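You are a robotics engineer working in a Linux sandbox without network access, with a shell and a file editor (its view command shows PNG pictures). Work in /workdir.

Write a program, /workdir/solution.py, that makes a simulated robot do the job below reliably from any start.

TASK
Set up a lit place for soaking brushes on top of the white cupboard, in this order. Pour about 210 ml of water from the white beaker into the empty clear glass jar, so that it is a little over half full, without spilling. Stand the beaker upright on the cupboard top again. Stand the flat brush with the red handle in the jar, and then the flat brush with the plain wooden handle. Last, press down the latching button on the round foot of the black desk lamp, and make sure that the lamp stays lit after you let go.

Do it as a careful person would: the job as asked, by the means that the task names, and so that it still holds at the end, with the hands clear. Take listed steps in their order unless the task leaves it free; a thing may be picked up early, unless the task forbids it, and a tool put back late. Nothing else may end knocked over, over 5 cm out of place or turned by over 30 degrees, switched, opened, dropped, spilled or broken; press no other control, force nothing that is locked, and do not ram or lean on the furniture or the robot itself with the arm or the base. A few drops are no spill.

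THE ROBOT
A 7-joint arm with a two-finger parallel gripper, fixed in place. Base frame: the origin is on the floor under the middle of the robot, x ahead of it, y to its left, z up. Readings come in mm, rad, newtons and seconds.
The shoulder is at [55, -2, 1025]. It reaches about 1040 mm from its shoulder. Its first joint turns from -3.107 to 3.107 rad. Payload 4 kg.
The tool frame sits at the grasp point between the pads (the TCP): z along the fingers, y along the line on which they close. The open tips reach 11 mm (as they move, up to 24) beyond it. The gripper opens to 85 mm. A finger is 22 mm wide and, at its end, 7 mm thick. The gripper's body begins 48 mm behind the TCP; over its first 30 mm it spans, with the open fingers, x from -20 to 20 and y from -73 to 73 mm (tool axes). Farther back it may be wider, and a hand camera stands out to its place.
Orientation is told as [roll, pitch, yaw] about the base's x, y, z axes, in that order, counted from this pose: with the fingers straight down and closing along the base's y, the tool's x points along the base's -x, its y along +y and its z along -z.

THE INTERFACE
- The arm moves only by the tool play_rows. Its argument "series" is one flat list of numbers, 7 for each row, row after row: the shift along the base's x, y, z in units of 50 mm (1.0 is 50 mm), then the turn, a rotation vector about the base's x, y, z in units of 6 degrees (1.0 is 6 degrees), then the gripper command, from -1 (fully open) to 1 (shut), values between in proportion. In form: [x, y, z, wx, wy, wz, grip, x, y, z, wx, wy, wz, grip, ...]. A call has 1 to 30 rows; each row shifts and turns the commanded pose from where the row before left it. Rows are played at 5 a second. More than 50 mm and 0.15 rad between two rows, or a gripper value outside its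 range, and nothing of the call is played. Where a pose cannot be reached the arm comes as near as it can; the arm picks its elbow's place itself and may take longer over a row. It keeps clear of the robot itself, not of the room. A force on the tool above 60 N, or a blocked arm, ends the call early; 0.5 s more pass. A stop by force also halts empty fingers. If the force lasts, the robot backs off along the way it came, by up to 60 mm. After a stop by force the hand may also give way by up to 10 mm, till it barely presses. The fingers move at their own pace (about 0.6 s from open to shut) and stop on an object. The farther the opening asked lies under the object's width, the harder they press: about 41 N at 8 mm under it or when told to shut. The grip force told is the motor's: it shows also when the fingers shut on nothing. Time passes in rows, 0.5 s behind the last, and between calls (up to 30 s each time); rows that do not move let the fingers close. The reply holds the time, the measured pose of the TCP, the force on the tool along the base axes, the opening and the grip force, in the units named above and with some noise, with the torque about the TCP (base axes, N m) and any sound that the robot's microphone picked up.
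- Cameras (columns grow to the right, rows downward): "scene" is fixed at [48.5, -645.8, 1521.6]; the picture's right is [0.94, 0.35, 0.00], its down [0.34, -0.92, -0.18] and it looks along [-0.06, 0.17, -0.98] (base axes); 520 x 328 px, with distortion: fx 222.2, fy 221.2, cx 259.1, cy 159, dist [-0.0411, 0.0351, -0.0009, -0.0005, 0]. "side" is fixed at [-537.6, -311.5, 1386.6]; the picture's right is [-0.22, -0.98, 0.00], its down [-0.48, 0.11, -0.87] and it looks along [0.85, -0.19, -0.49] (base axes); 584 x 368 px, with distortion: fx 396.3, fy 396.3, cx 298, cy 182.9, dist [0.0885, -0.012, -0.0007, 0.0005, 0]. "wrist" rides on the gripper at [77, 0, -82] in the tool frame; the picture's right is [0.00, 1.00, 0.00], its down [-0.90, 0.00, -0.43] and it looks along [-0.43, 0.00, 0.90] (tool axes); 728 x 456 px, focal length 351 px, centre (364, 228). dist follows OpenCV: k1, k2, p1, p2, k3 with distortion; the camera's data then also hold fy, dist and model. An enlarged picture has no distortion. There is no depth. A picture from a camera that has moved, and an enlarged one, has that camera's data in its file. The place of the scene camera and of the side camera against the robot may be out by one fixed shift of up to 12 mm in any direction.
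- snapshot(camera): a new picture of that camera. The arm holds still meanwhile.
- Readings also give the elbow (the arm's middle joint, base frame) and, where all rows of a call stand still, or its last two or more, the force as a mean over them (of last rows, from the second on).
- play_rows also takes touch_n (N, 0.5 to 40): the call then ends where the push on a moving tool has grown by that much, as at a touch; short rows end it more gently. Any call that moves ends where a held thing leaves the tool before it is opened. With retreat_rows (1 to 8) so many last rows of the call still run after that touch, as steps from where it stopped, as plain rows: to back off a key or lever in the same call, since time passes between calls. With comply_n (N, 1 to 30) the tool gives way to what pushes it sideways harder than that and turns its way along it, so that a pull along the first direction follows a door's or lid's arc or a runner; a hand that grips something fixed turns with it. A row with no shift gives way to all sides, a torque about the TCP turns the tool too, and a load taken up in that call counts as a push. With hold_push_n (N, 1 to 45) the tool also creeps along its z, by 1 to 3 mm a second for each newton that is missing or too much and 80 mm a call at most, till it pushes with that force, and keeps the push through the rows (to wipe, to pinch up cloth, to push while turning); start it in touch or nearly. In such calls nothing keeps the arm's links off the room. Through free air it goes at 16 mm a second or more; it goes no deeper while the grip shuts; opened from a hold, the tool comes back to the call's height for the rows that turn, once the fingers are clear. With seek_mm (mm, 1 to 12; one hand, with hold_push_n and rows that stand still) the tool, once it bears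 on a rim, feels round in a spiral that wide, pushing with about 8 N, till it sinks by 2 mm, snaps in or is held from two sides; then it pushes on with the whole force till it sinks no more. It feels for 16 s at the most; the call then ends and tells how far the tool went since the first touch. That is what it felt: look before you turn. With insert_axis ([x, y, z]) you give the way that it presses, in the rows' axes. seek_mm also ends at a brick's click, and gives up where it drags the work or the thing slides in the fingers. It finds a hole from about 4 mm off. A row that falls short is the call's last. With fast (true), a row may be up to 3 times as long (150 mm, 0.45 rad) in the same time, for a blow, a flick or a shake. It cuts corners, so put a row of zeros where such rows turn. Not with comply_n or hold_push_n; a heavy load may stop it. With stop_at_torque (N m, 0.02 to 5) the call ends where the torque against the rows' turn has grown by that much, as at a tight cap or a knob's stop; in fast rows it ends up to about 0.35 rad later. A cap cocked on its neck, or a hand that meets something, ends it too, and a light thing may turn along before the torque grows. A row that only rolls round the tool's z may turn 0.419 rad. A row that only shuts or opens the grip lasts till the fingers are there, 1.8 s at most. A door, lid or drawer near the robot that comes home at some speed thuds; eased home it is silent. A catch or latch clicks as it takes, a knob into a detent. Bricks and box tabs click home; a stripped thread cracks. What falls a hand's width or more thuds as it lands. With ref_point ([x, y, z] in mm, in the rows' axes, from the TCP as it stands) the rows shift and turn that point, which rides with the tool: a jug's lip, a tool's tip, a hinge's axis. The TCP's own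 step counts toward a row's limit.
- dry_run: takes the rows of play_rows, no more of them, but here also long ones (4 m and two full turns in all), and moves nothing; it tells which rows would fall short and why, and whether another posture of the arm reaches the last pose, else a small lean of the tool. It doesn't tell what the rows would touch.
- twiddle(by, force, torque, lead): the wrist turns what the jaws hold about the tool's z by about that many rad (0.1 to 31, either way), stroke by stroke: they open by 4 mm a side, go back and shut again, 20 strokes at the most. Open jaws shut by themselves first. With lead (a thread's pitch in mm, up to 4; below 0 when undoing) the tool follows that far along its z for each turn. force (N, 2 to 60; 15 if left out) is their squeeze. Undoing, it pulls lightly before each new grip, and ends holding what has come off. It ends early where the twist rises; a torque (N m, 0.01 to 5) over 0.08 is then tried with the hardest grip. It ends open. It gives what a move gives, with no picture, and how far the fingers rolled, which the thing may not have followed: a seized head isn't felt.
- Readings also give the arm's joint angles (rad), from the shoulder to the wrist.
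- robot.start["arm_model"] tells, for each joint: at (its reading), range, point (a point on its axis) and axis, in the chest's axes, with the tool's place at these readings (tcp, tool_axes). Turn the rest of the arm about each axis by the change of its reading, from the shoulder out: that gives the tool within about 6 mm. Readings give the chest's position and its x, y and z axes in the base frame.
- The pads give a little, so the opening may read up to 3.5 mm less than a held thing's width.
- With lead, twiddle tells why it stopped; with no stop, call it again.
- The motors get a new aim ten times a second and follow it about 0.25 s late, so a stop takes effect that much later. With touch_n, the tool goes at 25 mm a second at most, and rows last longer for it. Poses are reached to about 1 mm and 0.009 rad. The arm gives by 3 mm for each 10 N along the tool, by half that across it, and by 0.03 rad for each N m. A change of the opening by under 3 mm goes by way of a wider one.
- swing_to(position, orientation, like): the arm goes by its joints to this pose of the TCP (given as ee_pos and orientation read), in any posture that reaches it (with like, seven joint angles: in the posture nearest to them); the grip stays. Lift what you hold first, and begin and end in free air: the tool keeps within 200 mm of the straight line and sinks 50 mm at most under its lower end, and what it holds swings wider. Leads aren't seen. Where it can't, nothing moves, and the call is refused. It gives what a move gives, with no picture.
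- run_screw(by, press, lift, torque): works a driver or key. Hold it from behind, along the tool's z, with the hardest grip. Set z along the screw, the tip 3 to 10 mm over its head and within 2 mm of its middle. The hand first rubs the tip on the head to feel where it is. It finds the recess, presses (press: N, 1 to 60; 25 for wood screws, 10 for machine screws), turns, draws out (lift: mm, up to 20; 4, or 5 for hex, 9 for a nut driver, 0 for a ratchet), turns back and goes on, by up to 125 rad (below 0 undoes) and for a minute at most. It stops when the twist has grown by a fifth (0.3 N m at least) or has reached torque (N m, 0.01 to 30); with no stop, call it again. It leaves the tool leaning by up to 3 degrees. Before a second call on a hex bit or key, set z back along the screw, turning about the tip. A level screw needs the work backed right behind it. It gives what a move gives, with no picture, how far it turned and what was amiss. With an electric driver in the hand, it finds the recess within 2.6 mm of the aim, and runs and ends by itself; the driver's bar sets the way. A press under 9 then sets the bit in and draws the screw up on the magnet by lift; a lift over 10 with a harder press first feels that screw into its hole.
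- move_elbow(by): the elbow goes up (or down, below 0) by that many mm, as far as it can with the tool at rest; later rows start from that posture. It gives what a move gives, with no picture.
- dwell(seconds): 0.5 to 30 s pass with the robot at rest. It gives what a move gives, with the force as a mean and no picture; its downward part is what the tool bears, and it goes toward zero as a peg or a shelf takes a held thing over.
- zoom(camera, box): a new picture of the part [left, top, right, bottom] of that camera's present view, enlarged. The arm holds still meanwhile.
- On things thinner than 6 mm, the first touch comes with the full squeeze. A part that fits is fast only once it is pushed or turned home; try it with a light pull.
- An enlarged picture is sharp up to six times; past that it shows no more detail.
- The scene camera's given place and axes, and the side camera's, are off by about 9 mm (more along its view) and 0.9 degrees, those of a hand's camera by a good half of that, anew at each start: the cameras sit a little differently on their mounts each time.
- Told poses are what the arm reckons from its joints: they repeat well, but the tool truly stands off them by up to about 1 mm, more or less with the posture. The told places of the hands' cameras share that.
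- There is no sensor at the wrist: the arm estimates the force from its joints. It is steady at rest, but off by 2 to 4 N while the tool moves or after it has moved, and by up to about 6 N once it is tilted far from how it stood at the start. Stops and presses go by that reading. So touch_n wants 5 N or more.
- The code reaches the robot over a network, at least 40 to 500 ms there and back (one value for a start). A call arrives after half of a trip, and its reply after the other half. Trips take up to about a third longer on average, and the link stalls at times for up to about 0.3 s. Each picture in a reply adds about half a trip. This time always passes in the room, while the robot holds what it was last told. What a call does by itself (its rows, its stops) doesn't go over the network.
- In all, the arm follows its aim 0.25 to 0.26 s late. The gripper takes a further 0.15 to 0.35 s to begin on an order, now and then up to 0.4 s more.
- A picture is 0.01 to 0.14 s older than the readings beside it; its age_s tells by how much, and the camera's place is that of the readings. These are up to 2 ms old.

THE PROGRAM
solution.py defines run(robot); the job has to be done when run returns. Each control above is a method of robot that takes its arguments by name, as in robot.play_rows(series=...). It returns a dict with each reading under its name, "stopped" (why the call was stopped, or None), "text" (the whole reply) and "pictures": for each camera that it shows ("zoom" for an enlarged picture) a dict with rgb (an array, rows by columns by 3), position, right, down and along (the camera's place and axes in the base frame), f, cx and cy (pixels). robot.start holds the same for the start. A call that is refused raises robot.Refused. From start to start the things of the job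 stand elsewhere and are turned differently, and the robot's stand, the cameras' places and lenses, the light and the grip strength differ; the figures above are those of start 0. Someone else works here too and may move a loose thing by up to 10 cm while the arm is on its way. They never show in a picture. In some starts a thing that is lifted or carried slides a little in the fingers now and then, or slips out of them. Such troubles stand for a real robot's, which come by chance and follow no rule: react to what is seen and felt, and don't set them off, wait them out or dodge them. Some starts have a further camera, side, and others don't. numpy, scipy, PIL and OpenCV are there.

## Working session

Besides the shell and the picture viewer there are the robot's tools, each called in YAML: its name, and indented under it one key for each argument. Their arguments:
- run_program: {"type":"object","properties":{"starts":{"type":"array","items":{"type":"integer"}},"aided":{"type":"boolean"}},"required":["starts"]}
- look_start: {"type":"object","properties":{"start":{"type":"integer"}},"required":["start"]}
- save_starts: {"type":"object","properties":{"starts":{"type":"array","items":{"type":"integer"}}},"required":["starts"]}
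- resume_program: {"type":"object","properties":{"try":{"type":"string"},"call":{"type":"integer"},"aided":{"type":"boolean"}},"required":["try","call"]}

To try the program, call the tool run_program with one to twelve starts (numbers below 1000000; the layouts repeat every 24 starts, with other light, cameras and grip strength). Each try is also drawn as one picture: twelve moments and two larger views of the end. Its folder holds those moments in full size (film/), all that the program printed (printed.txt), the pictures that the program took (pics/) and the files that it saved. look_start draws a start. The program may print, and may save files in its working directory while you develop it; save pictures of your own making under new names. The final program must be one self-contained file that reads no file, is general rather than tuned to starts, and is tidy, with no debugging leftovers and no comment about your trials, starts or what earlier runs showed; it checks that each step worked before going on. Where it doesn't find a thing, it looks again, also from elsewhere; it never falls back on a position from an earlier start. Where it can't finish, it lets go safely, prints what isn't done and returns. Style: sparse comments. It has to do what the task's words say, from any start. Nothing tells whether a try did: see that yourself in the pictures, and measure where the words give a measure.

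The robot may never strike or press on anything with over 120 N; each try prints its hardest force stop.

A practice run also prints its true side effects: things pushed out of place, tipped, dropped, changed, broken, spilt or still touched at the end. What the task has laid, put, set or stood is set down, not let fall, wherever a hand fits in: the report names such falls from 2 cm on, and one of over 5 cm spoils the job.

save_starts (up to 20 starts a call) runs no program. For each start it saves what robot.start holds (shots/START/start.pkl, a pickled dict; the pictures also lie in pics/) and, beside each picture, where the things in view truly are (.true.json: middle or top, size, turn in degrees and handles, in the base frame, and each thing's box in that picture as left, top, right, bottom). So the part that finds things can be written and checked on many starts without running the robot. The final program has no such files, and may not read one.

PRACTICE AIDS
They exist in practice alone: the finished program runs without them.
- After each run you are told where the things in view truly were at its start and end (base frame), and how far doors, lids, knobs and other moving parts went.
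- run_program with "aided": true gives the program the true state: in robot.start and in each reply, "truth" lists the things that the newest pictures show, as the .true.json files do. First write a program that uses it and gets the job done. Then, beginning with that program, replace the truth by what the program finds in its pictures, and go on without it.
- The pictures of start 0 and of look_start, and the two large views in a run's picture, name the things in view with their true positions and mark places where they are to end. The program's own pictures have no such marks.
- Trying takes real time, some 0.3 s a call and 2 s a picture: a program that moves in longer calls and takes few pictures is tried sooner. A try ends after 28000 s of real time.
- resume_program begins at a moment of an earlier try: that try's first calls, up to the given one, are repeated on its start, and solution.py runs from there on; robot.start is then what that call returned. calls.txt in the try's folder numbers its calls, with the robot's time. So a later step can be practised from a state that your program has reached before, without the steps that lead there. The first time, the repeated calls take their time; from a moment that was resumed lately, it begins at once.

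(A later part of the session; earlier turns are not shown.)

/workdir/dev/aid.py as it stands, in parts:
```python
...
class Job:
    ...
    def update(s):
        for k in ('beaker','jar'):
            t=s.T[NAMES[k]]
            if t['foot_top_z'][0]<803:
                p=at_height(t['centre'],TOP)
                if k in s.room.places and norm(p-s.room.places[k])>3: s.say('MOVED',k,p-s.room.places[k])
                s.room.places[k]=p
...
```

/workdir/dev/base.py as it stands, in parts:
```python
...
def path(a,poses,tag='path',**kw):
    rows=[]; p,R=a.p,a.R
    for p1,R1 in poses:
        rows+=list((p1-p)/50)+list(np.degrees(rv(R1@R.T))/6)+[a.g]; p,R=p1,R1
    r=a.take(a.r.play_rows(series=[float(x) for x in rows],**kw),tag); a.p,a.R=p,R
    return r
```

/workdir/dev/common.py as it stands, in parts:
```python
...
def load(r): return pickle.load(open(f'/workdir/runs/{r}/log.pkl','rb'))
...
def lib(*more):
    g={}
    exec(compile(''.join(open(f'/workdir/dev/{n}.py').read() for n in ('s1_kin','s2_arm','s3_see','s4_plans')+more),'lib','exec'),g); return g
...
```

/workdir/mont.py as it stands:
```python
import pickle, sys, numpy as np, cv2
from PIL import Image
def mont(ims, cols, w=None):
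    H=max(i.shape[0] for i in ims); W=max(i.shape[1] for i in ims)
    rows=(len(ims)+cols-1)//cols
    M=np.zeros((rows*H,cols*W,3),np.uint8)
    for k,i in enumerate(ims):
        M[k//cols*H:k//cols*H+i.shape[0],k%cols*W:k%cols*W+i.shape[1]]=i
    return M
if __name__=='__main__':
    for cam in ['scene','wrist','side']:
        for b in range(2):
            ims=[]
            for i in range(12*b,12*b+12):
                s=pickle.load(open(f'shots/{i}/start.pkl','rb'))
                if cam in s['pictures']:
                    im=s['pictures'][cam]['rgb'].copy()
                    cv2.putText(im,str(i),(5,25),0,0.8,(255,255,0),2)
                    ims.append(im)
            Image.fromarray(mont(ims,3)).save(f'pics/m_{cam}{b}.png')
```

```bash
cd /workdir/dev; cat s4_plans.py; cat trace.py; cat t_held3.py; cat common.py
```

```text
# ---------------------------------------------------------------- motions
# A thing has a pose like the tool's. The beaker: middle of the rim, z up its axis, x to the pouring lip.
# A brush: end of the bristles, z along the handle, x out of the flat side that lay uppermost.

PINCH_OPENING, BRUSH_OPENING, CARRY = 42.0, 30.0, 125.0


def relative(tool, thing):
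    back = np.swapaxes(tool[1], -1, -2)
    return apply(back, thing[0] - tool[0]), back @ thing[1]


def carried(tool, held):
    return tool[0] + apply(tool[1], held[0]), tool[1] @ held[1]


def holding(thing, held):
    R = thing[1] @ np.swapaxes(held[1], -1, -2)
    return thing[0] - apply(R, held[0]), R


def backed(pose, mm):
    return shifted(pose, -mm * pose[1][..., 2])


def allowed(gap, least, plenty, weight=1.0):
    return np.where(gap < least, -np.inf, weight * (np.minimum(gap, plenty) - plenty))


def in_reach(arm, poses):
    model = arm.kinematics
    far = np.array([norm(p - R[..., 2] * model.hand - model.shoulder) for p, R in poses])
    return np.where((far.min(0) > 275) & (far.max(0) < model.upper + model.fore - 6), 0, -np.inf)


def beaker_balls():
    ring = heading(np.arange(0, 360, 20))
    return np.vstack([np.c_[ring * (r - 3) - UP * z, np.full(len(ring), 3)]
                      for z, r in ((2, BEAKER_OUT), (40, 46.5), (80, 45), (BEAKER_HEIGHT - 3, 43.5))])


def brush_balls(width):
    head = [(0, y * (width / 2 - 5), z, 5) for y in (-1, 0, 1) for z in (5, 18, 31, 44, 57)]
    return np.array(head + [(0, 0, z, 6) for z in np.linspace(70, BRUSH_LENGTH - 5, 11)])


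def plan_look(arm, target, distance, slant, skip=(), unlike=(), like=None, facing=None, beam=25):
    """A posture from which the hand's camera sees the target above the fingers."""
    room = arm.room
    tilt, azimuth, roll, scale = grid(np.clip(slant + np.array([0, -12, 12, 26]), 2, 75), np.arange(0, 360, 30),
                                      np.arange(0, 360, 30), (1.0, 1.25))
    sight = tipped(-UP, heading(azimuth), tilt)
    R = frame(sight, heading(roll)) @ turn_about([0, 1, 0], CAMERA_TILT - 13)
    camera = target - sight * (distance * scale)[:, None]
    pose = camera - R @ CAMERA_AT, R
    ray = target - sight[:, None] * np.linspace(60, distance, 8)[:, None]
    merit = (allowed(room.gap([pose], arm.balls()), 15, 40) + in_reach(arm, [pose]) - 0.5 * np.abs(tilt - slant)
             - 40 * (scale - 1) - np.maximum(beam - room.distance(ray, skip + ("top",)).min(1), 0)
             + 3 * dot(R[..., 0], -room.out) - 0.2 * arm.overhang(*pose))
    if like is not None:
        merit -= 15 * norm(turn_between(arm.kinematics.forward(like[None])[1], R))
    if facing is not None:
        merit += 25 * dot(heading(roll), facing)
    for other in unlike:
        merit -= 25 * np.maximum(1.4 - norm(turn_between(other, R)), 0)
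    found = arm.choose([pose], merit, near=like)
    return found and found[1]


def beaker_grip(place, azimuth, side, lean):
    """The pinch on the wall opposite the lip, and the pose that this gives the beaker."""
    lip = -heading(azimuth)
    ahead = side[..., None] * np.cross(UP, lip)
    rim = place + UP * BEAKER_HEIGHT + 0 * lip
    return (rim - 46 * lip - 12 * UP, frame(tipped(-UP, ahead, lean), ahead)), (rim, frame(UP, lip))


def sagged(grip, beaker):
    """The beaker's pose once it hangs from the pinch."""
    sag = turn_about(beaker[1][:, 1], 2.3)
    return grip[0] + sag @ (beaker[0] - grip[0]) + 2 * unit(level(grip[1][:, 0])) - beaker[1][:, 0], sag @ beaker[1]


def brimming_tilt(ml):
    """The tilt at which so much water stands level with the beaker's lip."""
    tilts, z = np.arange(89.0, 5, -1), np.arange(BEAKER_FLOOR + 0.5, BEAKER_HEIGHT)[:, None]
    radius = beaker_radius(z)
    wet = np.arccos(np.clip((BEAKER_IN - (BEAKER_HEIGHT - z) / np.tan(np.radians(tilts))) / radius, -1, 1))
    return np.interp(ml, (radius ** 2 * (wet - np.sin(wet) * np.cos(wet))).sum(0) / 1000, tilts)


def over_jar(mouth, way, beyond, tilt, clear=4.0):
    """The tilted beaker, as low as it can be over the jar with its lip so far beyond the middle."""
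    R = frame(tipped(UP, way, tilt), way)
    rise = min(BEAKER_HEIGHT * np.cos(np.radians(tilt)), (JAR_OUT + beyond) * np.tan(np.radians(88 - tilt)))
    return mouth + way * beyond + UP * (rise + clear) - R[..., 0] * BEAKER_OUT, R


def way_to_jar(mouth, way, side, ready):
    """From beside the jar, where the camera sees it past the beaker, to just short of pouring."""
    beside = mouth - 120 * side[..., None] * np.cross(UP, way) + UP * (CARRY + BEAKER_HEIGHT - JAR_HEIGHT)
    return [(beside, frame(UP, way))] + [over_jar(mouth, way, 8, ready * part, clear)
                                         for part, clear in ((0.25, 28), (0.62, 24), (0.88, 14), (1.0, 4))]


def pouring(mouth, way, onset, end):
    """One pose a row. The flow begins and ends briskly, since a trickle runs back along the outer wall."""
    jump = min(13.0, 0.6 * (end - onset))
    rows = [(8, onset - 1), (8, onset + 0.35 * jump), (6, onset + 0.77 * jump), (3, onset + jump)]
    rows += [(0, tilt) for tilt in np.linspace(onset + jump, end, max(2, round((end - onset - jump) / 1.8) + 1))[1:]]
    return [over_jar(mouth, way, *row) for row in rows + [(3, end - 7), (8, end - 13), (14, end - 15)]]


def pour_merits(arm, mouth, way, side, held):
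    room = arm.room
    beakers = way_to_jar(mouth, way, side, 43.0) + [over_jar(mouth, way, 0, tilt) for tilt in (60.0, 76.0)]
    tools = [holding(beaker, held) for beaker in beakers]
    merit = (allowed(room.gap(tools, hand_balls(8), ("beaker",)), 5, 25, 1.5) + in_reach(arm, tools)
             + allowed(room.gap(beakers, beaker_balls(), ("beaker", "jar")), 3, 10, 3)
             - 1.6 * norm(level(mouth - room.places["jar"])))
    return [tools[k] for k in (0, 1, 4, 6)], merit


def pour_options(room, *more):
    azimuth, offset, *more = grid(np.arange(0, 360, 10), (0, 4, 8, 12), *more)
    return room.places["jar"] + UP * JAR_HEIGHT + room.out * offset[:, None], azimuth, *more


def plan_pour(arm, held, side):
    mouth, azimuth = pour_options(arm.room)
    way = heading(azimuth)
    found = arm.choose(*pour_merits(arm, mouth, way, np.full(len(way), side), held), from_here=True)
    return found and (mouth[found[0]] - arm.room.places["jar"], way[found[0]])


def way_to_beaker(grip):
    return [shifted(backed(grip, 55), UP * 60), backed(grip, 55), grip, shifted(grip, UP * CARRY)]


def plan_beaker(arm):
    """A pinch from which the pouring can follow without letting go."""
    room = arm.room
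    mouth, pour_azimuth, side, lean = pour_options(room, (-1, 1), (25, 35))
    held = relative(*beaker_grip(room.places["beaker"], pour_azimuth + 180, side, lean))
    pour_keys, pour_merit = pour_merits(arm, mouth, heading(pour_azimuth), side, held)
    best_offset = pour_merit.reshape(36, 4, 4).max(1, keepdims=True).repeat(4, 1).ravel()
    possible = np.flatnonzero(np.isfinite(pour_merit) & (pour_merit == best_offset))
    index, swing = grid(possible, (0, -30, 30, -60, 60, -100, 100))
    options = pour_azimuth[index] + 180 + swing, side[index], lean[index]
    keys = way_to_beaker(beaker_grip(room.places["beaker"], *options)[0])
    merit = (pour_merit[index] + allowed(room.gap(keys, whole_hand(PINCH_OPENING), ("beaker",)), 5, 25, 1.5)
             + in_reach(arm, keys) - 0.04 * np.abs(swing) - 0.2 * (lean[index] - 25))
    found = arm.choose(keys + picked(pour_keys, index), merit)
    return found and ([v[found[0]] for v in options], *found[1:])


def free_spots(room, home, held, brushes):
    """Shifts from the beaker's first place, none towards the near end of the top, at which it can be set down."""
    along, out = grid((0, 30, 60), (0, -30, 30, -60, 60, -110, 110))
    shifts = room.along * along[:, None] + room.out * out[:, None]
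    places = home[0] + shifts, np.broadcast_to(home[1], (len(shifts), 3, 3))
    free = np.min([room.gap([places], beaker_balls(), ("beaker", "top")), lying_gap(places[0], brushes) - BEAKER_OUT,
                   room.gap(way_to_beaker(holding(places, held)), whole_hand(PINCH_OPENING), ("beaker",)),
                   dot(room.front - places[0], room.out) - 40], 0)
    return shifts[np.argsort(norm(shifts) + 30 * np.maximum(2 - free, 0))[:4]]


def brush_grip(brush, at, lean, roll, side):
    """Pads across the brush so far from its tip, with their lowest corner just over the top."""
    way = -brush[1][..., 2]
    R = turn_about(way, roll) @ frame(tipped(-UP, way, lean), -side[..., None] * way)
    ends = brush[0] - way * at[..., None] + UP * (1.5 - BRUSH_THICKNESS / 2)
    rise = 11 * np.abs(R[..., 2, 0]) + 13 * np.abs(R[..., 2, 1])
    return ends + UP * rise[..., None] - R[..., 2] * finger_reach(11), R


def way_to_brush(grip):
    return [shifted(backed(grip, 70), UP * 60), backed(grip, 45), grip,
            shifted(grip, UP * 30), shifted(backed(grip, 30), UP * 130)]


def brush_grip_merits(arm, keys):
    room = arm.room
    return (allowed(room.gap(keys, hand_balls(BRUSH_OPENING)), 4, 15, 2) + in_reach(arm, keys)
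            + allowed(room.gap(keys, finger_balls(BRUSH_OPENING), ("top",)), 3, 10, 2))


def standing_brush(jar, azimuth, lean, inset, twist, width):
    """The tip on the jar's floor and the handle inset from the rim; twist turns the flat side from the leaning way."""
    way = heading(azimuth)
    R = frame(tipped(UP, way, lean), heading(azimuth + twist))
    foot = JAR_IN - inset - (JAR_HEIGHT - JAR_FLOOR) * np.tan(np.radians(lean))
    rise = JAR_FLOOR + BRUSH_THICKNESS / 2 * np.abs(R[..., 2, 0]) + width / 2 * np.abs(R[..., 2, 1])
    return jar + way * foot[..., None] + UP * rise[..., None], R


def way_into_jar(jar, brush, held):
    down, way = holding(brush, held), unit(level(brush[1][..., 2]))
    entry = way * np.maximum(dot(jar - brush[0], way), 0)[..., None]
    return [shifted(down, entry + UP * (JAR_HEIGHT + 30)), shifted(down, entry + UP * (JAR_HEIGHT - 15)), down,
            backed(down, 45), shifted(backed(down, 70), UP * 60)]


def standing_options(arm, held, width, leans, insets):
    room, jar, balls = arm.room, arm.room.places["jar"], brush_balls(width)
    *options, twist, back = grid(np.arange(0, 360, 15), leans, insets, (0, -22, 22, -45, 45), (0, 180))
    options.append(twist + back)
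    brush = standing_brush(jar, *options, width)
    keys = way_into_jar(jar, brush, held)
    points = brush[0][:, None] + balls[:, :3] @ brush[1].swapaxes(1, 2)
    inside = (JAR_IN - norm(level(points - jar)) - balls[:, 3])[:, balls[:, 2] < 60].min(1)
    brushes = [carried(key, held) for key in keys[:3]]
    merit = (allowed(room.gap(keys, whole_hand(BRUSH_OPENING)), 4, 20, 1.5) + in_reach(arm, keys)
             + allowed(room.gap(brushes, balls, ("jar", "top", "standing")), 3, 12, 1.5)
             + allowed(inside, 2, 6, 3) - 0.15 * np.abs(twist))
    for tip, end in room.standing:
        passed = points[:, None] + UP * np.arange(0, JAR_HEIGHT + 30, 12)[:, None, None]
        neck = tip + 0.26 * (end - tip)
        gaps = np.minimum(segment_distance(passed, tip, end) - 6, segment_distance(passed, tip, neck) - 12)
        merit += allowed((gaps - balls[:, 3]).min((1, 2)), -9, 4, 3)
    return options, keys, merit


def plan_standing(arm, held, width, blocked=()):
    """The first brush is leant as it will come to rest; the second goes in steeply beside it."""
    room = arm.room
    options, keys, merit = standing_options(arm, held, width, (4,), (9, 13, 17))
    if not room.standing:
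        second = np.maximum(merit.reshape(24, -1).max(1), -40)
        beside = np.max([np.roll(second, k) for k in (-7, -6, -5, 5, 6, 7)], 0)
        options, keys, merit = standing_options(arm, held, width, (28, 20, 12), (9,))
        at_rest = room.from_wall(room.places["jar"] + heading(options[0]) * 92)
        merit += beside[options[0] // 15] + 0.5 * (options[1] - 28) + 0.3 * np.minimum(at_rest, 0)
    for azimuth in blocked:
        merit -= 40 * ramp(dot(heading(options[0]), heading(azimuth)), 0.5, 1)
    found = arm.choose(keys, merit)
    return found and ([v[found[0]] for v in options], *found[1:])


def lying_gap(points, others):
    """Free space between points and the brushes that lie about."""
    return np.min([np.full(points.shape[:-1], 99.0)] + [
        segment_distance(level(points), level(p), level(p + R[:, 2] * length)) - half
        for p, R in others for length, half in ((60, 15), (BRUSH_LENGTH, 7))], 0)


def brush_grip_options(arm, brush, others, *options):
    keys = way_to_brush(brush_grip(brush, *options))
    p, R = keys[2]
    pads = p[:, None] + finger_balls(BRUSH_OPENING)[[0, 3, 6, 9], :3] @ R.swapaxes(1, 2)
    beside = allowed(lying_gap(pads, others).min(1) - 5, 1, 8, 2)
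    return keys, brush_grip_merits(arm, keys) + beside - 1.2 * np.abs(options[2])


def plan_brush(arm, brush, others, width):
    """A grip from which the camera sees the handle's end and neck, and the brush can be stood in the jar."""
    best = (-50, None)
    for lean, spots in ((20, (150, 140, 160, 130)), (30, (150, 140, 160, 130)), (12, (140, 130))):
        options = grid(spots, (lean,), (0, -8, 8), (1,))
        keys, merit = brush_grip_options(arm, brush, others, *options)
        merit += -0.6 * abs(lean - 22) - 0.3 * np.abs(options[0] - 150)
        found = merit.max() > best[0] and arm.choose(keys, merit)
        if found and found[2] > best[0]:
            chosen = [v[found[0]] for v in options]
            then = plan_standing(arm, relative(brush_grip(brush, *chosen), brush), width)
            mark = then and found[2] + max(then[2], -25)
            if then and mark > best[0]:
                best = mark, (chosen, found[1], mark)
    return best[1]


def plan_relay(arm, brush, others, width):
    """For a brush that lies awkwardly: any grip on it, and a better place to lay it."""
    room, balls = arm.room, brush_balls(width)
    ends = [dot(room.places[name] - room.front, room.along) for name in ("beaker", "jar", "foot")]
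    along, back, azimuth = grid(np.arange(min(ends) + 100, max(ends), 40), np.arange(60, 380, 40),
                                np.arange(0, 360, 20))
    places = lying_brush(room.front + room.along * along[:, None] - room.out * back[:, None], heading(azimuth))
    points = places[0][:, None] + places[1][:, None, :, 2] * np.linspace(0, BRUSH_LENGTH, 9)[:, None]
    free = np.min([room.distance(points, ("top",)) - 12, lying_gap(points, others),
                   dot(room.front - points, room.out)], 0).min(1)
    usual = [np.full(len(free), v) for v in (150, 20, 0, 1)]
    liking = (allowed(free, 22, 40) + brush_grip_options(arm, places, others, *usual)[1]
              - 0.04 * norm(points[:, 4] - brush_middle(brush)) - 2 * norm(turn_between(brush[1], places[1])))
    options = grid((85, 75, 100, 120, 140), (0, -15, 15, -30, 30, -45), (0, -8, 8), (1, -1))
    keys, merit = brush_grip_options(arm, brush, others, *options)
    keys, merit = keys[:4], merit - 0.15 * np.abs(options[0] - 85) - 0.25 * np.abs(options[1])
    held, least = relative(keys[2], brush), min(room.gap([brush], balls, ("top",)) - 1, 8)
    for i in np.argsort(-liking)[:40]:
        place = places[0][i], places[1][i]
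        if not np.isfinite(liking[i]):
            break
        carry = way_to_lay(keys[3], holding(place, held))
        aloft = [carried(pose, held) for pose in subdivide([keys[3]] + carry[:2], 40, 0.25)]
        more = (brush_grip_options(arm, place, others, *options)[1]
                + allowed(room.gap(aloft, balls, ("top",)), least, 8)
                + allowed(room.gap(subdivide([keys[3]] + carry, 40, 0.25), hand_balls(12)), 4, 15))
        found = arm.choose(keys + carry, merit + more)
        then = found and plan_brush(arm, place, others, width)
        if then and then[2] > -38:
            return [v[found[0]] for v in options], found[1], place
    return None


def way_to_lay(lifted, down):
    towards = unit(level(down[0] - lifted[0])) * np.minimum(norm(level(down[0] - lifted[0])), 45)[..., None]
    return [shifted(lifted, towards + UP * 10), shifted(down, UP * 40), down]


def way_to_button(button, azimuth, lean):
    ahead = heading(azimuth)
    R = frame(tipped(-UP, ahead, lean), ahead)
    touch = button - R[..., 2] * finger_reach(0) + R[..., 0] * 9, R
    return [shifted(backed(touch, 60), UP * 20), shifted(touch, UP * 12), shifted(touch, -UP * 4)]


def plan_button(arm, button):
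    options = grid(np.arange(0, 360, 15), (15, 22, 30, 38))
    keys = way_to_button(button, *options)
    merit = allowed(arm.room.gap(keys, hand_balls(0)), 6, 25, 1.5) + in_reach(arm, keys) - 0.5 * options[1]
    found = arm.choose(keys, merit)
    return found and ([v[found[0]] for v in options], *found[1:])


# ---- development trace
import pickle as _pickle, time as _time, traceback as _tb
np.set_printoptions(precision=2, suppress=True, linewidth=220)
_out, _log, _state = open('out.txt', 'w'), [], {'T': {}, 'stack': [], 'clock': 0, 'calls': 0}
def _fmt(v):
    if isinstance(v, View): return 'V%d' % [e[1] is v.picture for e in _log].index(True) if any(e[1] is v.picture for e in _log) else 'V'
    if isinstance(v, np.ndarray): return 'R' if v.shape == (3, 3) else str(v.round(2)) if v.size < 10 else f'<{v.shape}>'
    if isinstance(v, (float, np.floating)): return '%.2f' % v
    if isinstance(v, Ring): return v.kind + str(int(v.radius))
    if isinstance(v, (list, tuple)): return '(' + ','.join(_fmt(x) for x in v[:5]) + ')'
    if isinstance(v, (str, int, bool, np.integer, np.bool_, type(None))): return str(v)
    return '.'
def _say(*a): print('%5.0f' % _state['clock'], ' ' * len(_state['stack']) + ' '.join(map(str, a)), file=_out, flush=True)
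def _wrap(f, name, brief):
    def g(*a, **k):
        args = ' '.join(x for x in (_fmt(v) for v in a) if x != '.')
        if not brief: _say('>', name, args[:90]); _state['stack'].append(name)
        t = _time.process_time()
        try: r = f(*a, **k)
        except Exception as e:
            _say('!', name, repr(e)); raise
        finally:
            if not brief: _state['stack'].pop()
        t = _time.process_time() - t
        if brief or r is not None: _say('=', name, args[:22] if brief else '', '->', _fmt(r), '%.1fs' % t if t > 1 else '')
        return r
    return g
for _n in 'find_front search_ring ring_place_ ring_shows fit_mount water_level search_brush brush_in_hand beaker_in_hand search_standing search_button brightening plan_beaker plan_pour plan_brush plan_relay plan_button'.split():
    if _n in globals(): globals()[_n] = _wrap(globals()[_n], _n, True)
for _c, _ns in ((Eye, 'sweep find survey water_in standing find_button find_cupboard'), (Job, 'recover fill_jar take_beaker pour set_beaker_down stand_brush fetch pick lay insert press_button check_jar put_brush_back')):
    for _n in _ns.split():
        if hasattr(_c, _n): setattr(_c, _n, _wrap(getattr(_c, _n), _n, False))
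_NAMES = {'beaker': 'white beaker', 'jar': 'water jar', 'red': 'red flat brush', 'wood': 'wooden paste brush'}
_spot = Eye.spot
def _spot2(s, name, views, anywhere=False):
    ok = _spot(s, name, views, anywhere); t = _state['T'].get(_NAMES.get(name))
    _say('spot', name, ok, _fmt(s.middle(name)), 'err ' + _fmt((s.middle(name) - t['centre'])[:2].round(1)) if ok and t else '')
    return ok
Eye.spot = _spot2
class _Robot:
    def __init__(s, r):
        s.r, s.start, s.Refused = r, r.start, r.Refused; s.note(r.start)
    def note(s, rep):
        for t in rep.get('truth', []):
            k = t['name'] + ('_top' if 'top' in t else ''); old = _state['T'].get(k)
            if old and k in _NAMES.values() and norm(np.subtract(t['centre'], old['centre'])) > 6: _say('TRUTH', k, old['centre'], '->', t['centre'], t.get('yaw'), t.get('tilt'))
            _state['T'][k] = t
    def __getattr__(s, n):
        def f(**k):
            _state['calls'] += 1
            try: rep = getattr(s.r, n)(**k)
            except s.Refused as e: _say('REFUSED', n, e); raise
            _state['clock'] = rep.get('clock', _state['clock'])
            if n in ('snapshot', 'zoom'):
                s.note(rep); j = _state['job']
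                _log.append(('/'.join(_state['stack'][-2:]), list(rep['pictures'].values())[0], dict(_state['T']), j.arm.measured, j.arm.opening, j.held, j.eye.mount.copy()))
                _say('pic', len(_log) - 1, 'call', _state['calls'])
            elif rep['stopped'] or 'heard' in rep['text'] or 'touch_n' in k or (n == 'play_rows' and len(k['series']) == 7):
                _say(n, 'call', _state['calls'], 'at', np.array(rep['ee_pos']), 'F', rep['contact_force'], 'op', rep['opening'], rep['stopped'] or '', *[l for l in rep['text'].splitlines() if 'heard' in l])
            return rep
        return f
_init = Job.__init__
def _init2(s, robot): _state['job'] = s; _init(s, robot)
Job.__init__ = _init2
_run = run
def run(robot):
    try: _run(_Robot(robot))
    except Exception: print(_tb.format_exc()[-900:]); _say(_tb.format_exc())
    _pickle.dump(_log, open('log.pkl', 'wb'))
from common import *
src=''.join(open(f'/workdir/dev/{n}.py').read() for n in ('s1_kin','s2_arm','s3_see','s4_plans'))
src=src.replace("    return relative(tool, posed(x)) if (np.abs(fit.fun[:-4])","    DBG.update(x=x,pose=posed(x),pixels=pixels,n=(np.abs(fit.fun[:-4]) < 1).sum())\n    return relative(tool, posed(x)) if (np.abs(fit.fun[:-4])")
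G={'DBG':{}}; exec(src,G); globals().update(G)
ims=[]
for a in sys.argv[1:]:
    r,i=a.split(':'); tag,p,T,tool,op,held,mount=load(r)[int(i)]
    v=View(p,mount,tool,op); h=beaker_in_hand(v,tool,held); D=G['DBG']; print(a,D['x'],D['n'],len(D['pixels']))
    im=cv2.resize(p['rgb'],None,fx=2,fy=2,interpolation=cv2.INTER_CUBIC); im=np.clip(im*1.5,0,255).astype(np.uint8)
    for rad,col in ((45,(255,0,0)),(47.5,(0,0,255))):
        for u in v.pixels(D['pose'][0]+heading(np.arange(0,360,3.))@D['pose'][1].T*rad): cv2.circle(im,tuple((u*2).astype(int)),1,col,-1)
    for u in D['pixels']: cv2.circle(im,tuple((u*2).astype(int)),2,(0,255,0),-1)
    ims.append(im[300:,700:] if v.pixels(D['pose'][0])[0]>364 else im[300:,:756])
save(ims,2)
import pickle, sys, numpy as np, cv2
sys.path.insert(0,'/workdir')
from PIL import Image
from mont import mont
RUNS=['011_start3','011_start8','016_start96','016_start100','016_start102','016_start109','016_start112','016_start113']
def load(r): return pickle.load(open(f'/workdir/runs/{r}/log.pkl','rb'))
def proj(p,P):
    d=np.asarray(P,float)-p['position']; z=d@p['along']
    return np.stack([p['cx']+p['f']*(d@p['right'])/z,p['cy']+p['f']*(d@p['down'])/z],-1)
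def crop(p,P,half,size=400):
    d=np.asarray(P,float)-p['position']; z=d@p['along']; u,v=proj(p,P); h=half*p['f']/z; k=size/2/h
    M=np.array([[k,0,size/2-k*u],[0,k,size/2-k*v]])
    return cv2.warpAffine(p['rgb'],M,(size,size),flags=cv2.INTER_CUBIC),M
def save(ims,cols,name='a'): Image.fromarray(mont(ims,cols)).save(f'/workdir/pics/{name}.png')
def lib(*more):
    g={}
    exec(compile(''.join(open(f'/workdir/dev/{n}.py').read() for n in ('s1_kin','s2_arm','s3_see','s4_plans')+more),'lib','exec'),g); return g
np.set_printoptions(precision=2,suppress=True,linewidth=200)
def cupboard(T):
    c=T['supply cupboard top_top']; a=np.radians(c['yaw']-180.); U=np.array([np.cos(a),np.sin(a),0]); return np.array(c['top'],float),U,np.cross([0,0,1.],U)
```

```bash
cd /workdir/dev; cat margins.py; python3 margins.py 026 032 | cut -c1-220; cat t_held2.py | head -40
```

```text
import sys,glob,re
for r in sorted(sum((glob.glob(f'/workdir/runs/{a}_*') for a in sys.argv[1:]),[])):
    t=open(r+'/out.txt').read(); L=t.splitlines()
    last=lambda key:[re.findall(r'(-?\d+\.\d+)\)?\s*(?:\d+\.\ds)?\s*$',l)[0] for l in L if key in l and re.findall(r'(-?\d+\.\d+)\)?\s*(?:\d+\.\ds)?\s*$',l)]
    miss=[l.split('spot ')[1].split()[0] for l in L if 'spot ' in l and 'False' in l and 'foot' not in l]
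    print(r.split('start')[1],'pics',t.count(' pic '),'ref',t.count('REFUSED'),'relay',t.count('= plan_relay'),'miss',''.join(m[0] for m in miss),'bk None',len([l for l in L if 'beaker_in_hand' in l and 'None' in l]),
      'ringF',len([l for l in L if 'ring_shows' in l and 'False' in l]),'wl None',len([l for l in L if 'water_level' in l and 'None' in l]),
      'hand',min(last('= brush_in_hand')or['-']),'stand',' '.join(last('= search_standing')),'btn',' '.join(last('= search_button')),'lit',' '.join(last('= brightening')), 'heard', ''.join(x[0] for x in re.findall(r'heard: (\w+)',t)))
138 pics 45 ref 0 relay 0 miss bbbbbbbbbbbbbbbbbbbbb bk None 0 ringF 0 wl None 0 hand - stand  btn  lit  heard tt
139 pics 39 ref 1 relay 1 miss w bk None 0 ringF 0 wl None 0 hand 0.67 stand 0.86 0.79 0.63 0.79 btn 0.09 0.52 0.40 lit 0.49 heard c
140 pics 39 ref 2 relay 1 miss w bk None 0 ringF 0 wl None 0 hand 0.68 stand 0.84 0.80 0.82 0.82 btn 0.03 0.34 0.36 lit 0.52 heard c
141 pics 58 ref 3 relay 0 miss bbbbbbbbbbbbbbbbbb bk None 0 ringF 0 wl None 0 hand - stand  btn  lit  heard 
142 pics 39 ref 3 relay 0 miss ww bk None 0 ringF 0 wl None 0 hand 0.67 stand 0.86 0.74 0.86 0.82 btn 0.02 0.38 0.42 lit 0.57 heard c
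143 pics 37 ref 0 relay 0 miss  bk None 0 ringF 0 wl None 0 hand 0.67 stand 0.84 0.75 0.78 0.80 btn 0.15 0.57 0.40 lit 0.59 heard c
144 pics 39 ref 1 relay 1 miss ww bk None 0 ringF 0 wl None 0 hand 0.69 stand 0.83 0.79 0.85 0.76 btn 0.12 0.36 0.31 lit 0.47 heard c
145 pics 37 ref 1 relay 0 miss w bk None 0 ringF 0 wl None 0 hand 0.61 stand 0.83 0.80 0.58 0.78 btn 0.04 0.41 0.32 lit 0.53 heard c
146 pics 42 ref 0 relay 2 miss  bk None 0 ringF 0 wl None 0 hand 0.65 stand 0.86 0.77 0.81 0.82 btn 0.02 0.61 0.35 lit 0.45 heard c
147 pics 42 ref 0 relay 1 miss w bk None 0 ringF 0 wl None 0 hand 0.68 stand 0.78 0.79 0.75 0.78 btn 0.10 0.01 0.16 0.33 0.21 0.36 lit 0.54 heard c
148 pics 42 ref 0 relay 2 miss ww bk None 0 ringF 0 wl None 1 hand 0.63 stand 0.86 0.80 0.68 0.82 btn 0.16 0.38 0.27 lit 0.33 heard c
149 pics 42 ref 0 relay 1 miss w bk None 7 ringF 2 wl None 0 hand 0.65 stand 0.88 0.82 0.86 0.85 btn 0.20 0.55 0.46 lit 0.71 heard c
141 pics 38 ref 3 relay 0 miss  bk None 0 ringF 0 wl None 1 hand 0.68 stand 0.87 0.73 0.85 0.83 btn 0.08 0.60 0.47 lit 0.52 heard c
150 pics 40 ref 1 relay 0 miss  bk None 0 ringF 0 wl None 0 hand 0.62 stand 0.55 0.80 0.80 0.78 btn 0.23 0.53 0.41 lit 0.53 heard c
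151 pics 61 ref 4 relay 3 miss bjbbbw bk None 0 ringF 0 wl None 1 hand 0.70 stand 0.88 0.12 0.06 0.10 0.86 0.82 0.85 btn 0.29 0.46 0.35 lit 0.57 heard tc
152 pics 37 ref 1 relay 0 miss w bk None 0 ringF 0 wl None 0 hand 0.64 stand 0.86 0.76 0.83 0.74 btn 0.26 0.53 0.42 lit 0.54 heard c
153 pics 41 ref 1 relay 1 miss  bk None 0 ringF 0 wl None 2 hand 0.71 stand 0.80 0.75 0.79 0.75 btn 0.11 0.52 0.46 lit 0.55 heard c
154 pics 43 ref 2 relay 2 miss  bk None 0 ringF 0 wl None 0 hand 0.47 stand 0.87 0.78 0.82 0.78 btn 0.20 0.45 0.34 lit 0.40 heard c
155 pics 39 ref 0 relay 0 miss w bk None 0 ringF 0 wl None 1 hand 0.74 stand 0.75 0.74 0.73 0.43 0.55 btn 0.18 0.58 0.41 lit 0.42 heard c
156 pics 39 ref 1 relay 1 miss  bk None 0 ringF 0 wl None 0 hand 0.71 stand 0.84 0.80 0.82 0.79 btn 0.16 0.45 0.37 lit 0.39 heard c
157 pics 43 ref 5 relay 0 miss ww bk None 0 ringF 0 wl None 0 hand 0.65 stand 0.83 0.57 0.88 0.79 btn 0.06 0.01 0.04 0.16 0.19 0.24 lit 0.68 heard c
158 pics 40 ref 0 relay 0 miss w bk None 2 ringF 1 wl None 0 hand 0.60 stand 0.89 0.69 0.88 0.82 btn 0.29 0.60 0.49 lit 0.59 heard c
159 pics 39 ref 0 relay 1 miss w bk None 0 ringF 0 wl None 0 hand 0.69 stand 0.84 0.79 0.81 0.75 btn 0.09 0.57 0.45 lit 0.53 heard c
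160 pics 40 ref 0 relay 1 miss w bk None 0 ringF 0 wl None 1 hand 0.77 stand 0.86 0.79 0.88 0.78 btn 0.23 0.56 0.48 lit 0.50 heard c
from common import *
globals().update(lib()); import time
mounts=pickle.load(open('mounts.pkl','rb')); ims=[]
for r in ('011_start3','016_start102','016_start109','016_start112'):
    L=load(r); held=None
    for n,p,T,tool,op,_ in L:
        if n=='b_entry': bk=at_height(T['white beaker']['centre'],920)
        if n in('b_low','b_lift','beside','ready'):
            if held is None:
                grip=shifted(tool,-25*UP); lip=unit(level(bk-grip[0])); lip=tool[1][:,1]*np.sign(tool[1][:,1]@lip); held=relative(grip,(at_height(grip[0]+46*lip,920),frame(UP,lip)))
                held=beaker_in_hand(View(p,mounts[r],tool,op),tool,held)
            v=View(p,mounts[r],tool,op); c,R=carried(tool,held)
            P=c+(heading(np.arange(-150,150,.7))@R.T)[None]*np.arange(38,54,.1)[:,None,None]
            uv=(v.pixels(P)-.5).astype(np.float32); im=cv2.remap(p['rgb'],uv[...,0],uv[...,1],cv2.INTER_LINEAR)
            im=np.clip(im*(220/np.percentile(im,97)),0,255).astype(np.uint8); im[70,::12]=im[95,::12]=(255,0,0); ims.append(im)
save(ims,4)
```

```bash
cd /workdir/dev; python3 t_held3.py 026_start149:10 026_start149:13 032_start158:10 032_start158:15 019_start129:12 032_start150:12
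```

```text
026_start149:10 [  1.79  -1.53 -10.1   -5.39] 17 32
026_start149:13 [-0.56 -4.96 -7.34 -8.37] 13 29
032_start158:10 [ 0.58  3.88 -7.26 22.14] 9 37
032_start158:15 [ 0.12 -0.76 -0.13 -1.88] 10 26
019_start129:12 [-0.48  1.4   0.27  4.47] 12 29
032_start150:12 [-0.52 -0.09  0.37 -0.67] 40 43
```

View /workdir/pics/a.png

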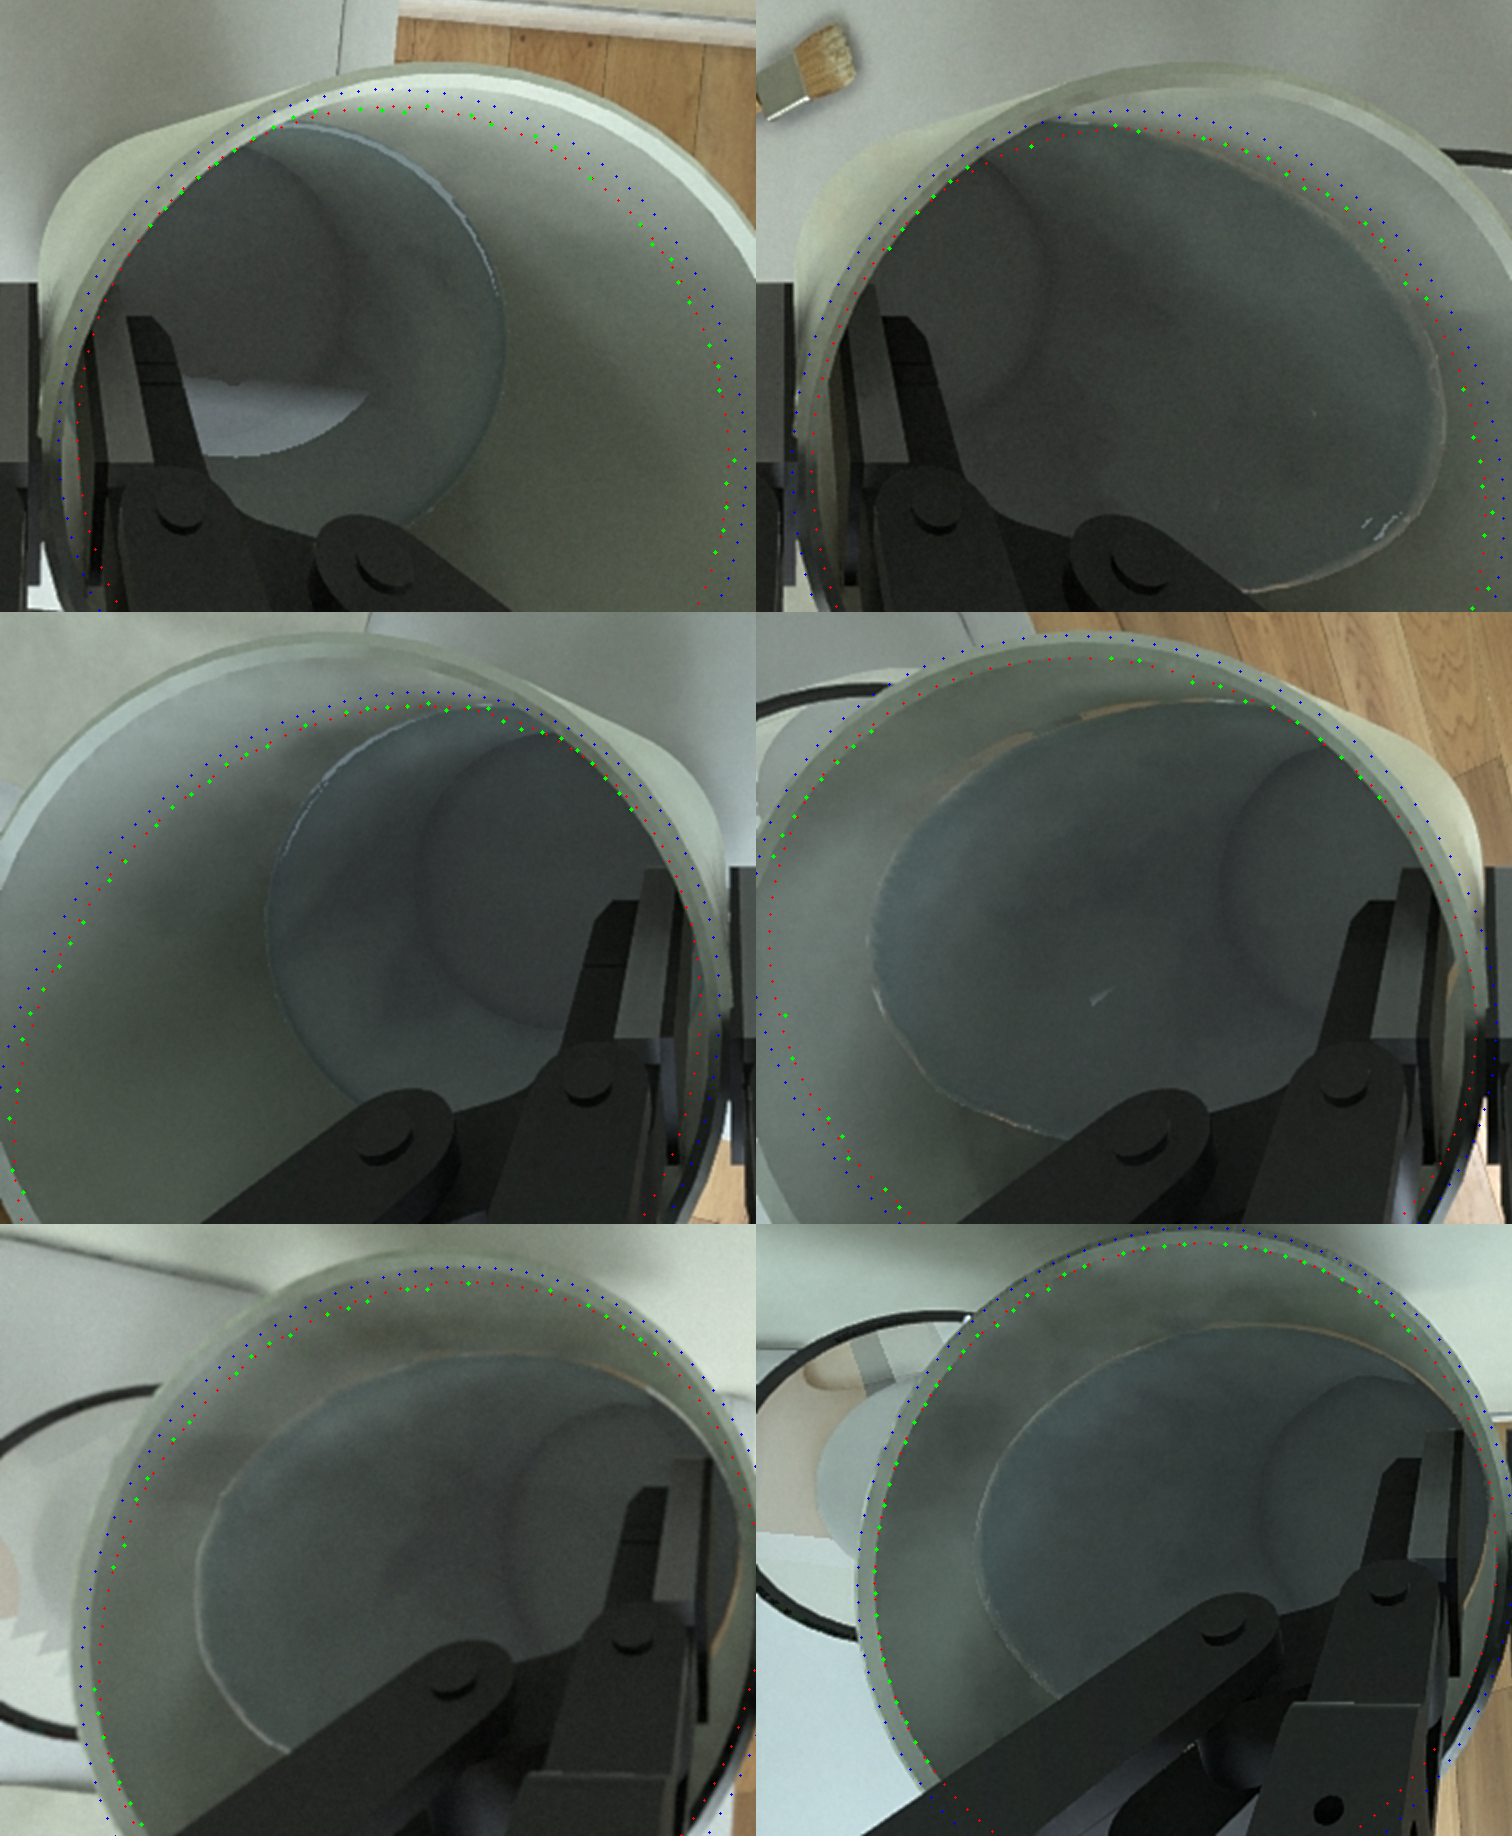

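```bash
cd /workdir/dev; cat > t_held4.py <<'E'
from common import *
import glob,os
globals().update(lib())
D=[]
for r in sorted(glob.glob('/workdir/runs/0[123][0-9]_*')):
    n=os.path.basename(r)
    if n<'018' or not os.path.exists(r+'/log.pkl'): continue
    try: L=load(n)
    except Exception as e: print(n,e); continue
    for i,e in enumerate(L):
        if len(e)==7 and e[5] is not None and any(k in e[0] for k in('take_beaker','pour','set_beaker')) and 4<e[4]<13: D.append((n,i,e))
print(len(D),len({d[0] for d in D})); pickle.dump(D,open('held.pkl','wb'))
import collections; print(collections.Counter(d[0] for d in D))
print([d[2][2].get('white beaker') for d in D[:3]])
E
python3 t_held4.py; ls -la held.pkl
```

```text
207 41
Counter({'019_start135': 8, '026_start149': 8, '032_start158': 8, '018_start121': 5, '018_start122': 5, '018_start124': 5, '018_start126': 5, '018_start127': 5, '018_start96': 5, '019_start123': 5, '019_start125': 5, '019_start129': 5, '019_start130': 5, '019_start131': 5, '019_start132': 5, '019_start133': 5, '019_start134': 5, '019_start136': 5, '019_start137': 5, '026_start139': 5, '026_start140': 5, '026_start142': 5, '026_start143': 5, '026_start144': 5, '026_start145': 5, '026_start146': 5, '026_start147': 5, '026_start148': 5, '032_start141': 5, '032_start150': 5, '032_start151': 5, '032_start152': 5, '032_start153': 5, '032_start154': 5, '032_start155': 5, '032_start156': 5, '032_start157': 5, '032_start159': 5, '032_start160': 5, '019_start128': 2, '026_start138': 1})
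[{'name': 'white beaker', 'centre': [444.0, -580.0, 882.0], 'size': [96.0, 94.0, 120.0], 'yaw': 48.0, 'tilt': 3, 'foot_top_z': [818.0, 945.0]}, {'name': 'white beaker', 'centre': [457.0, -417.0, 988.0], 'size': [96.0, 94.0, 120.0], 'yaw': 48.0, 'tilt': 3, 'foot_top_z': [926.0, 1051.0]}, {'name': 'white beaker', 'centre': [506.0, -542.0, 949.0], 'size': [96.0, 94.0, 120.0], 'yaw': 47.0, 'tilt': 38, 'foot_top_z': [870.0, 1027.0]}]
-rw-r--r-- 1 agent agent 206456508 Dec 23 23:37 held.pkl
```

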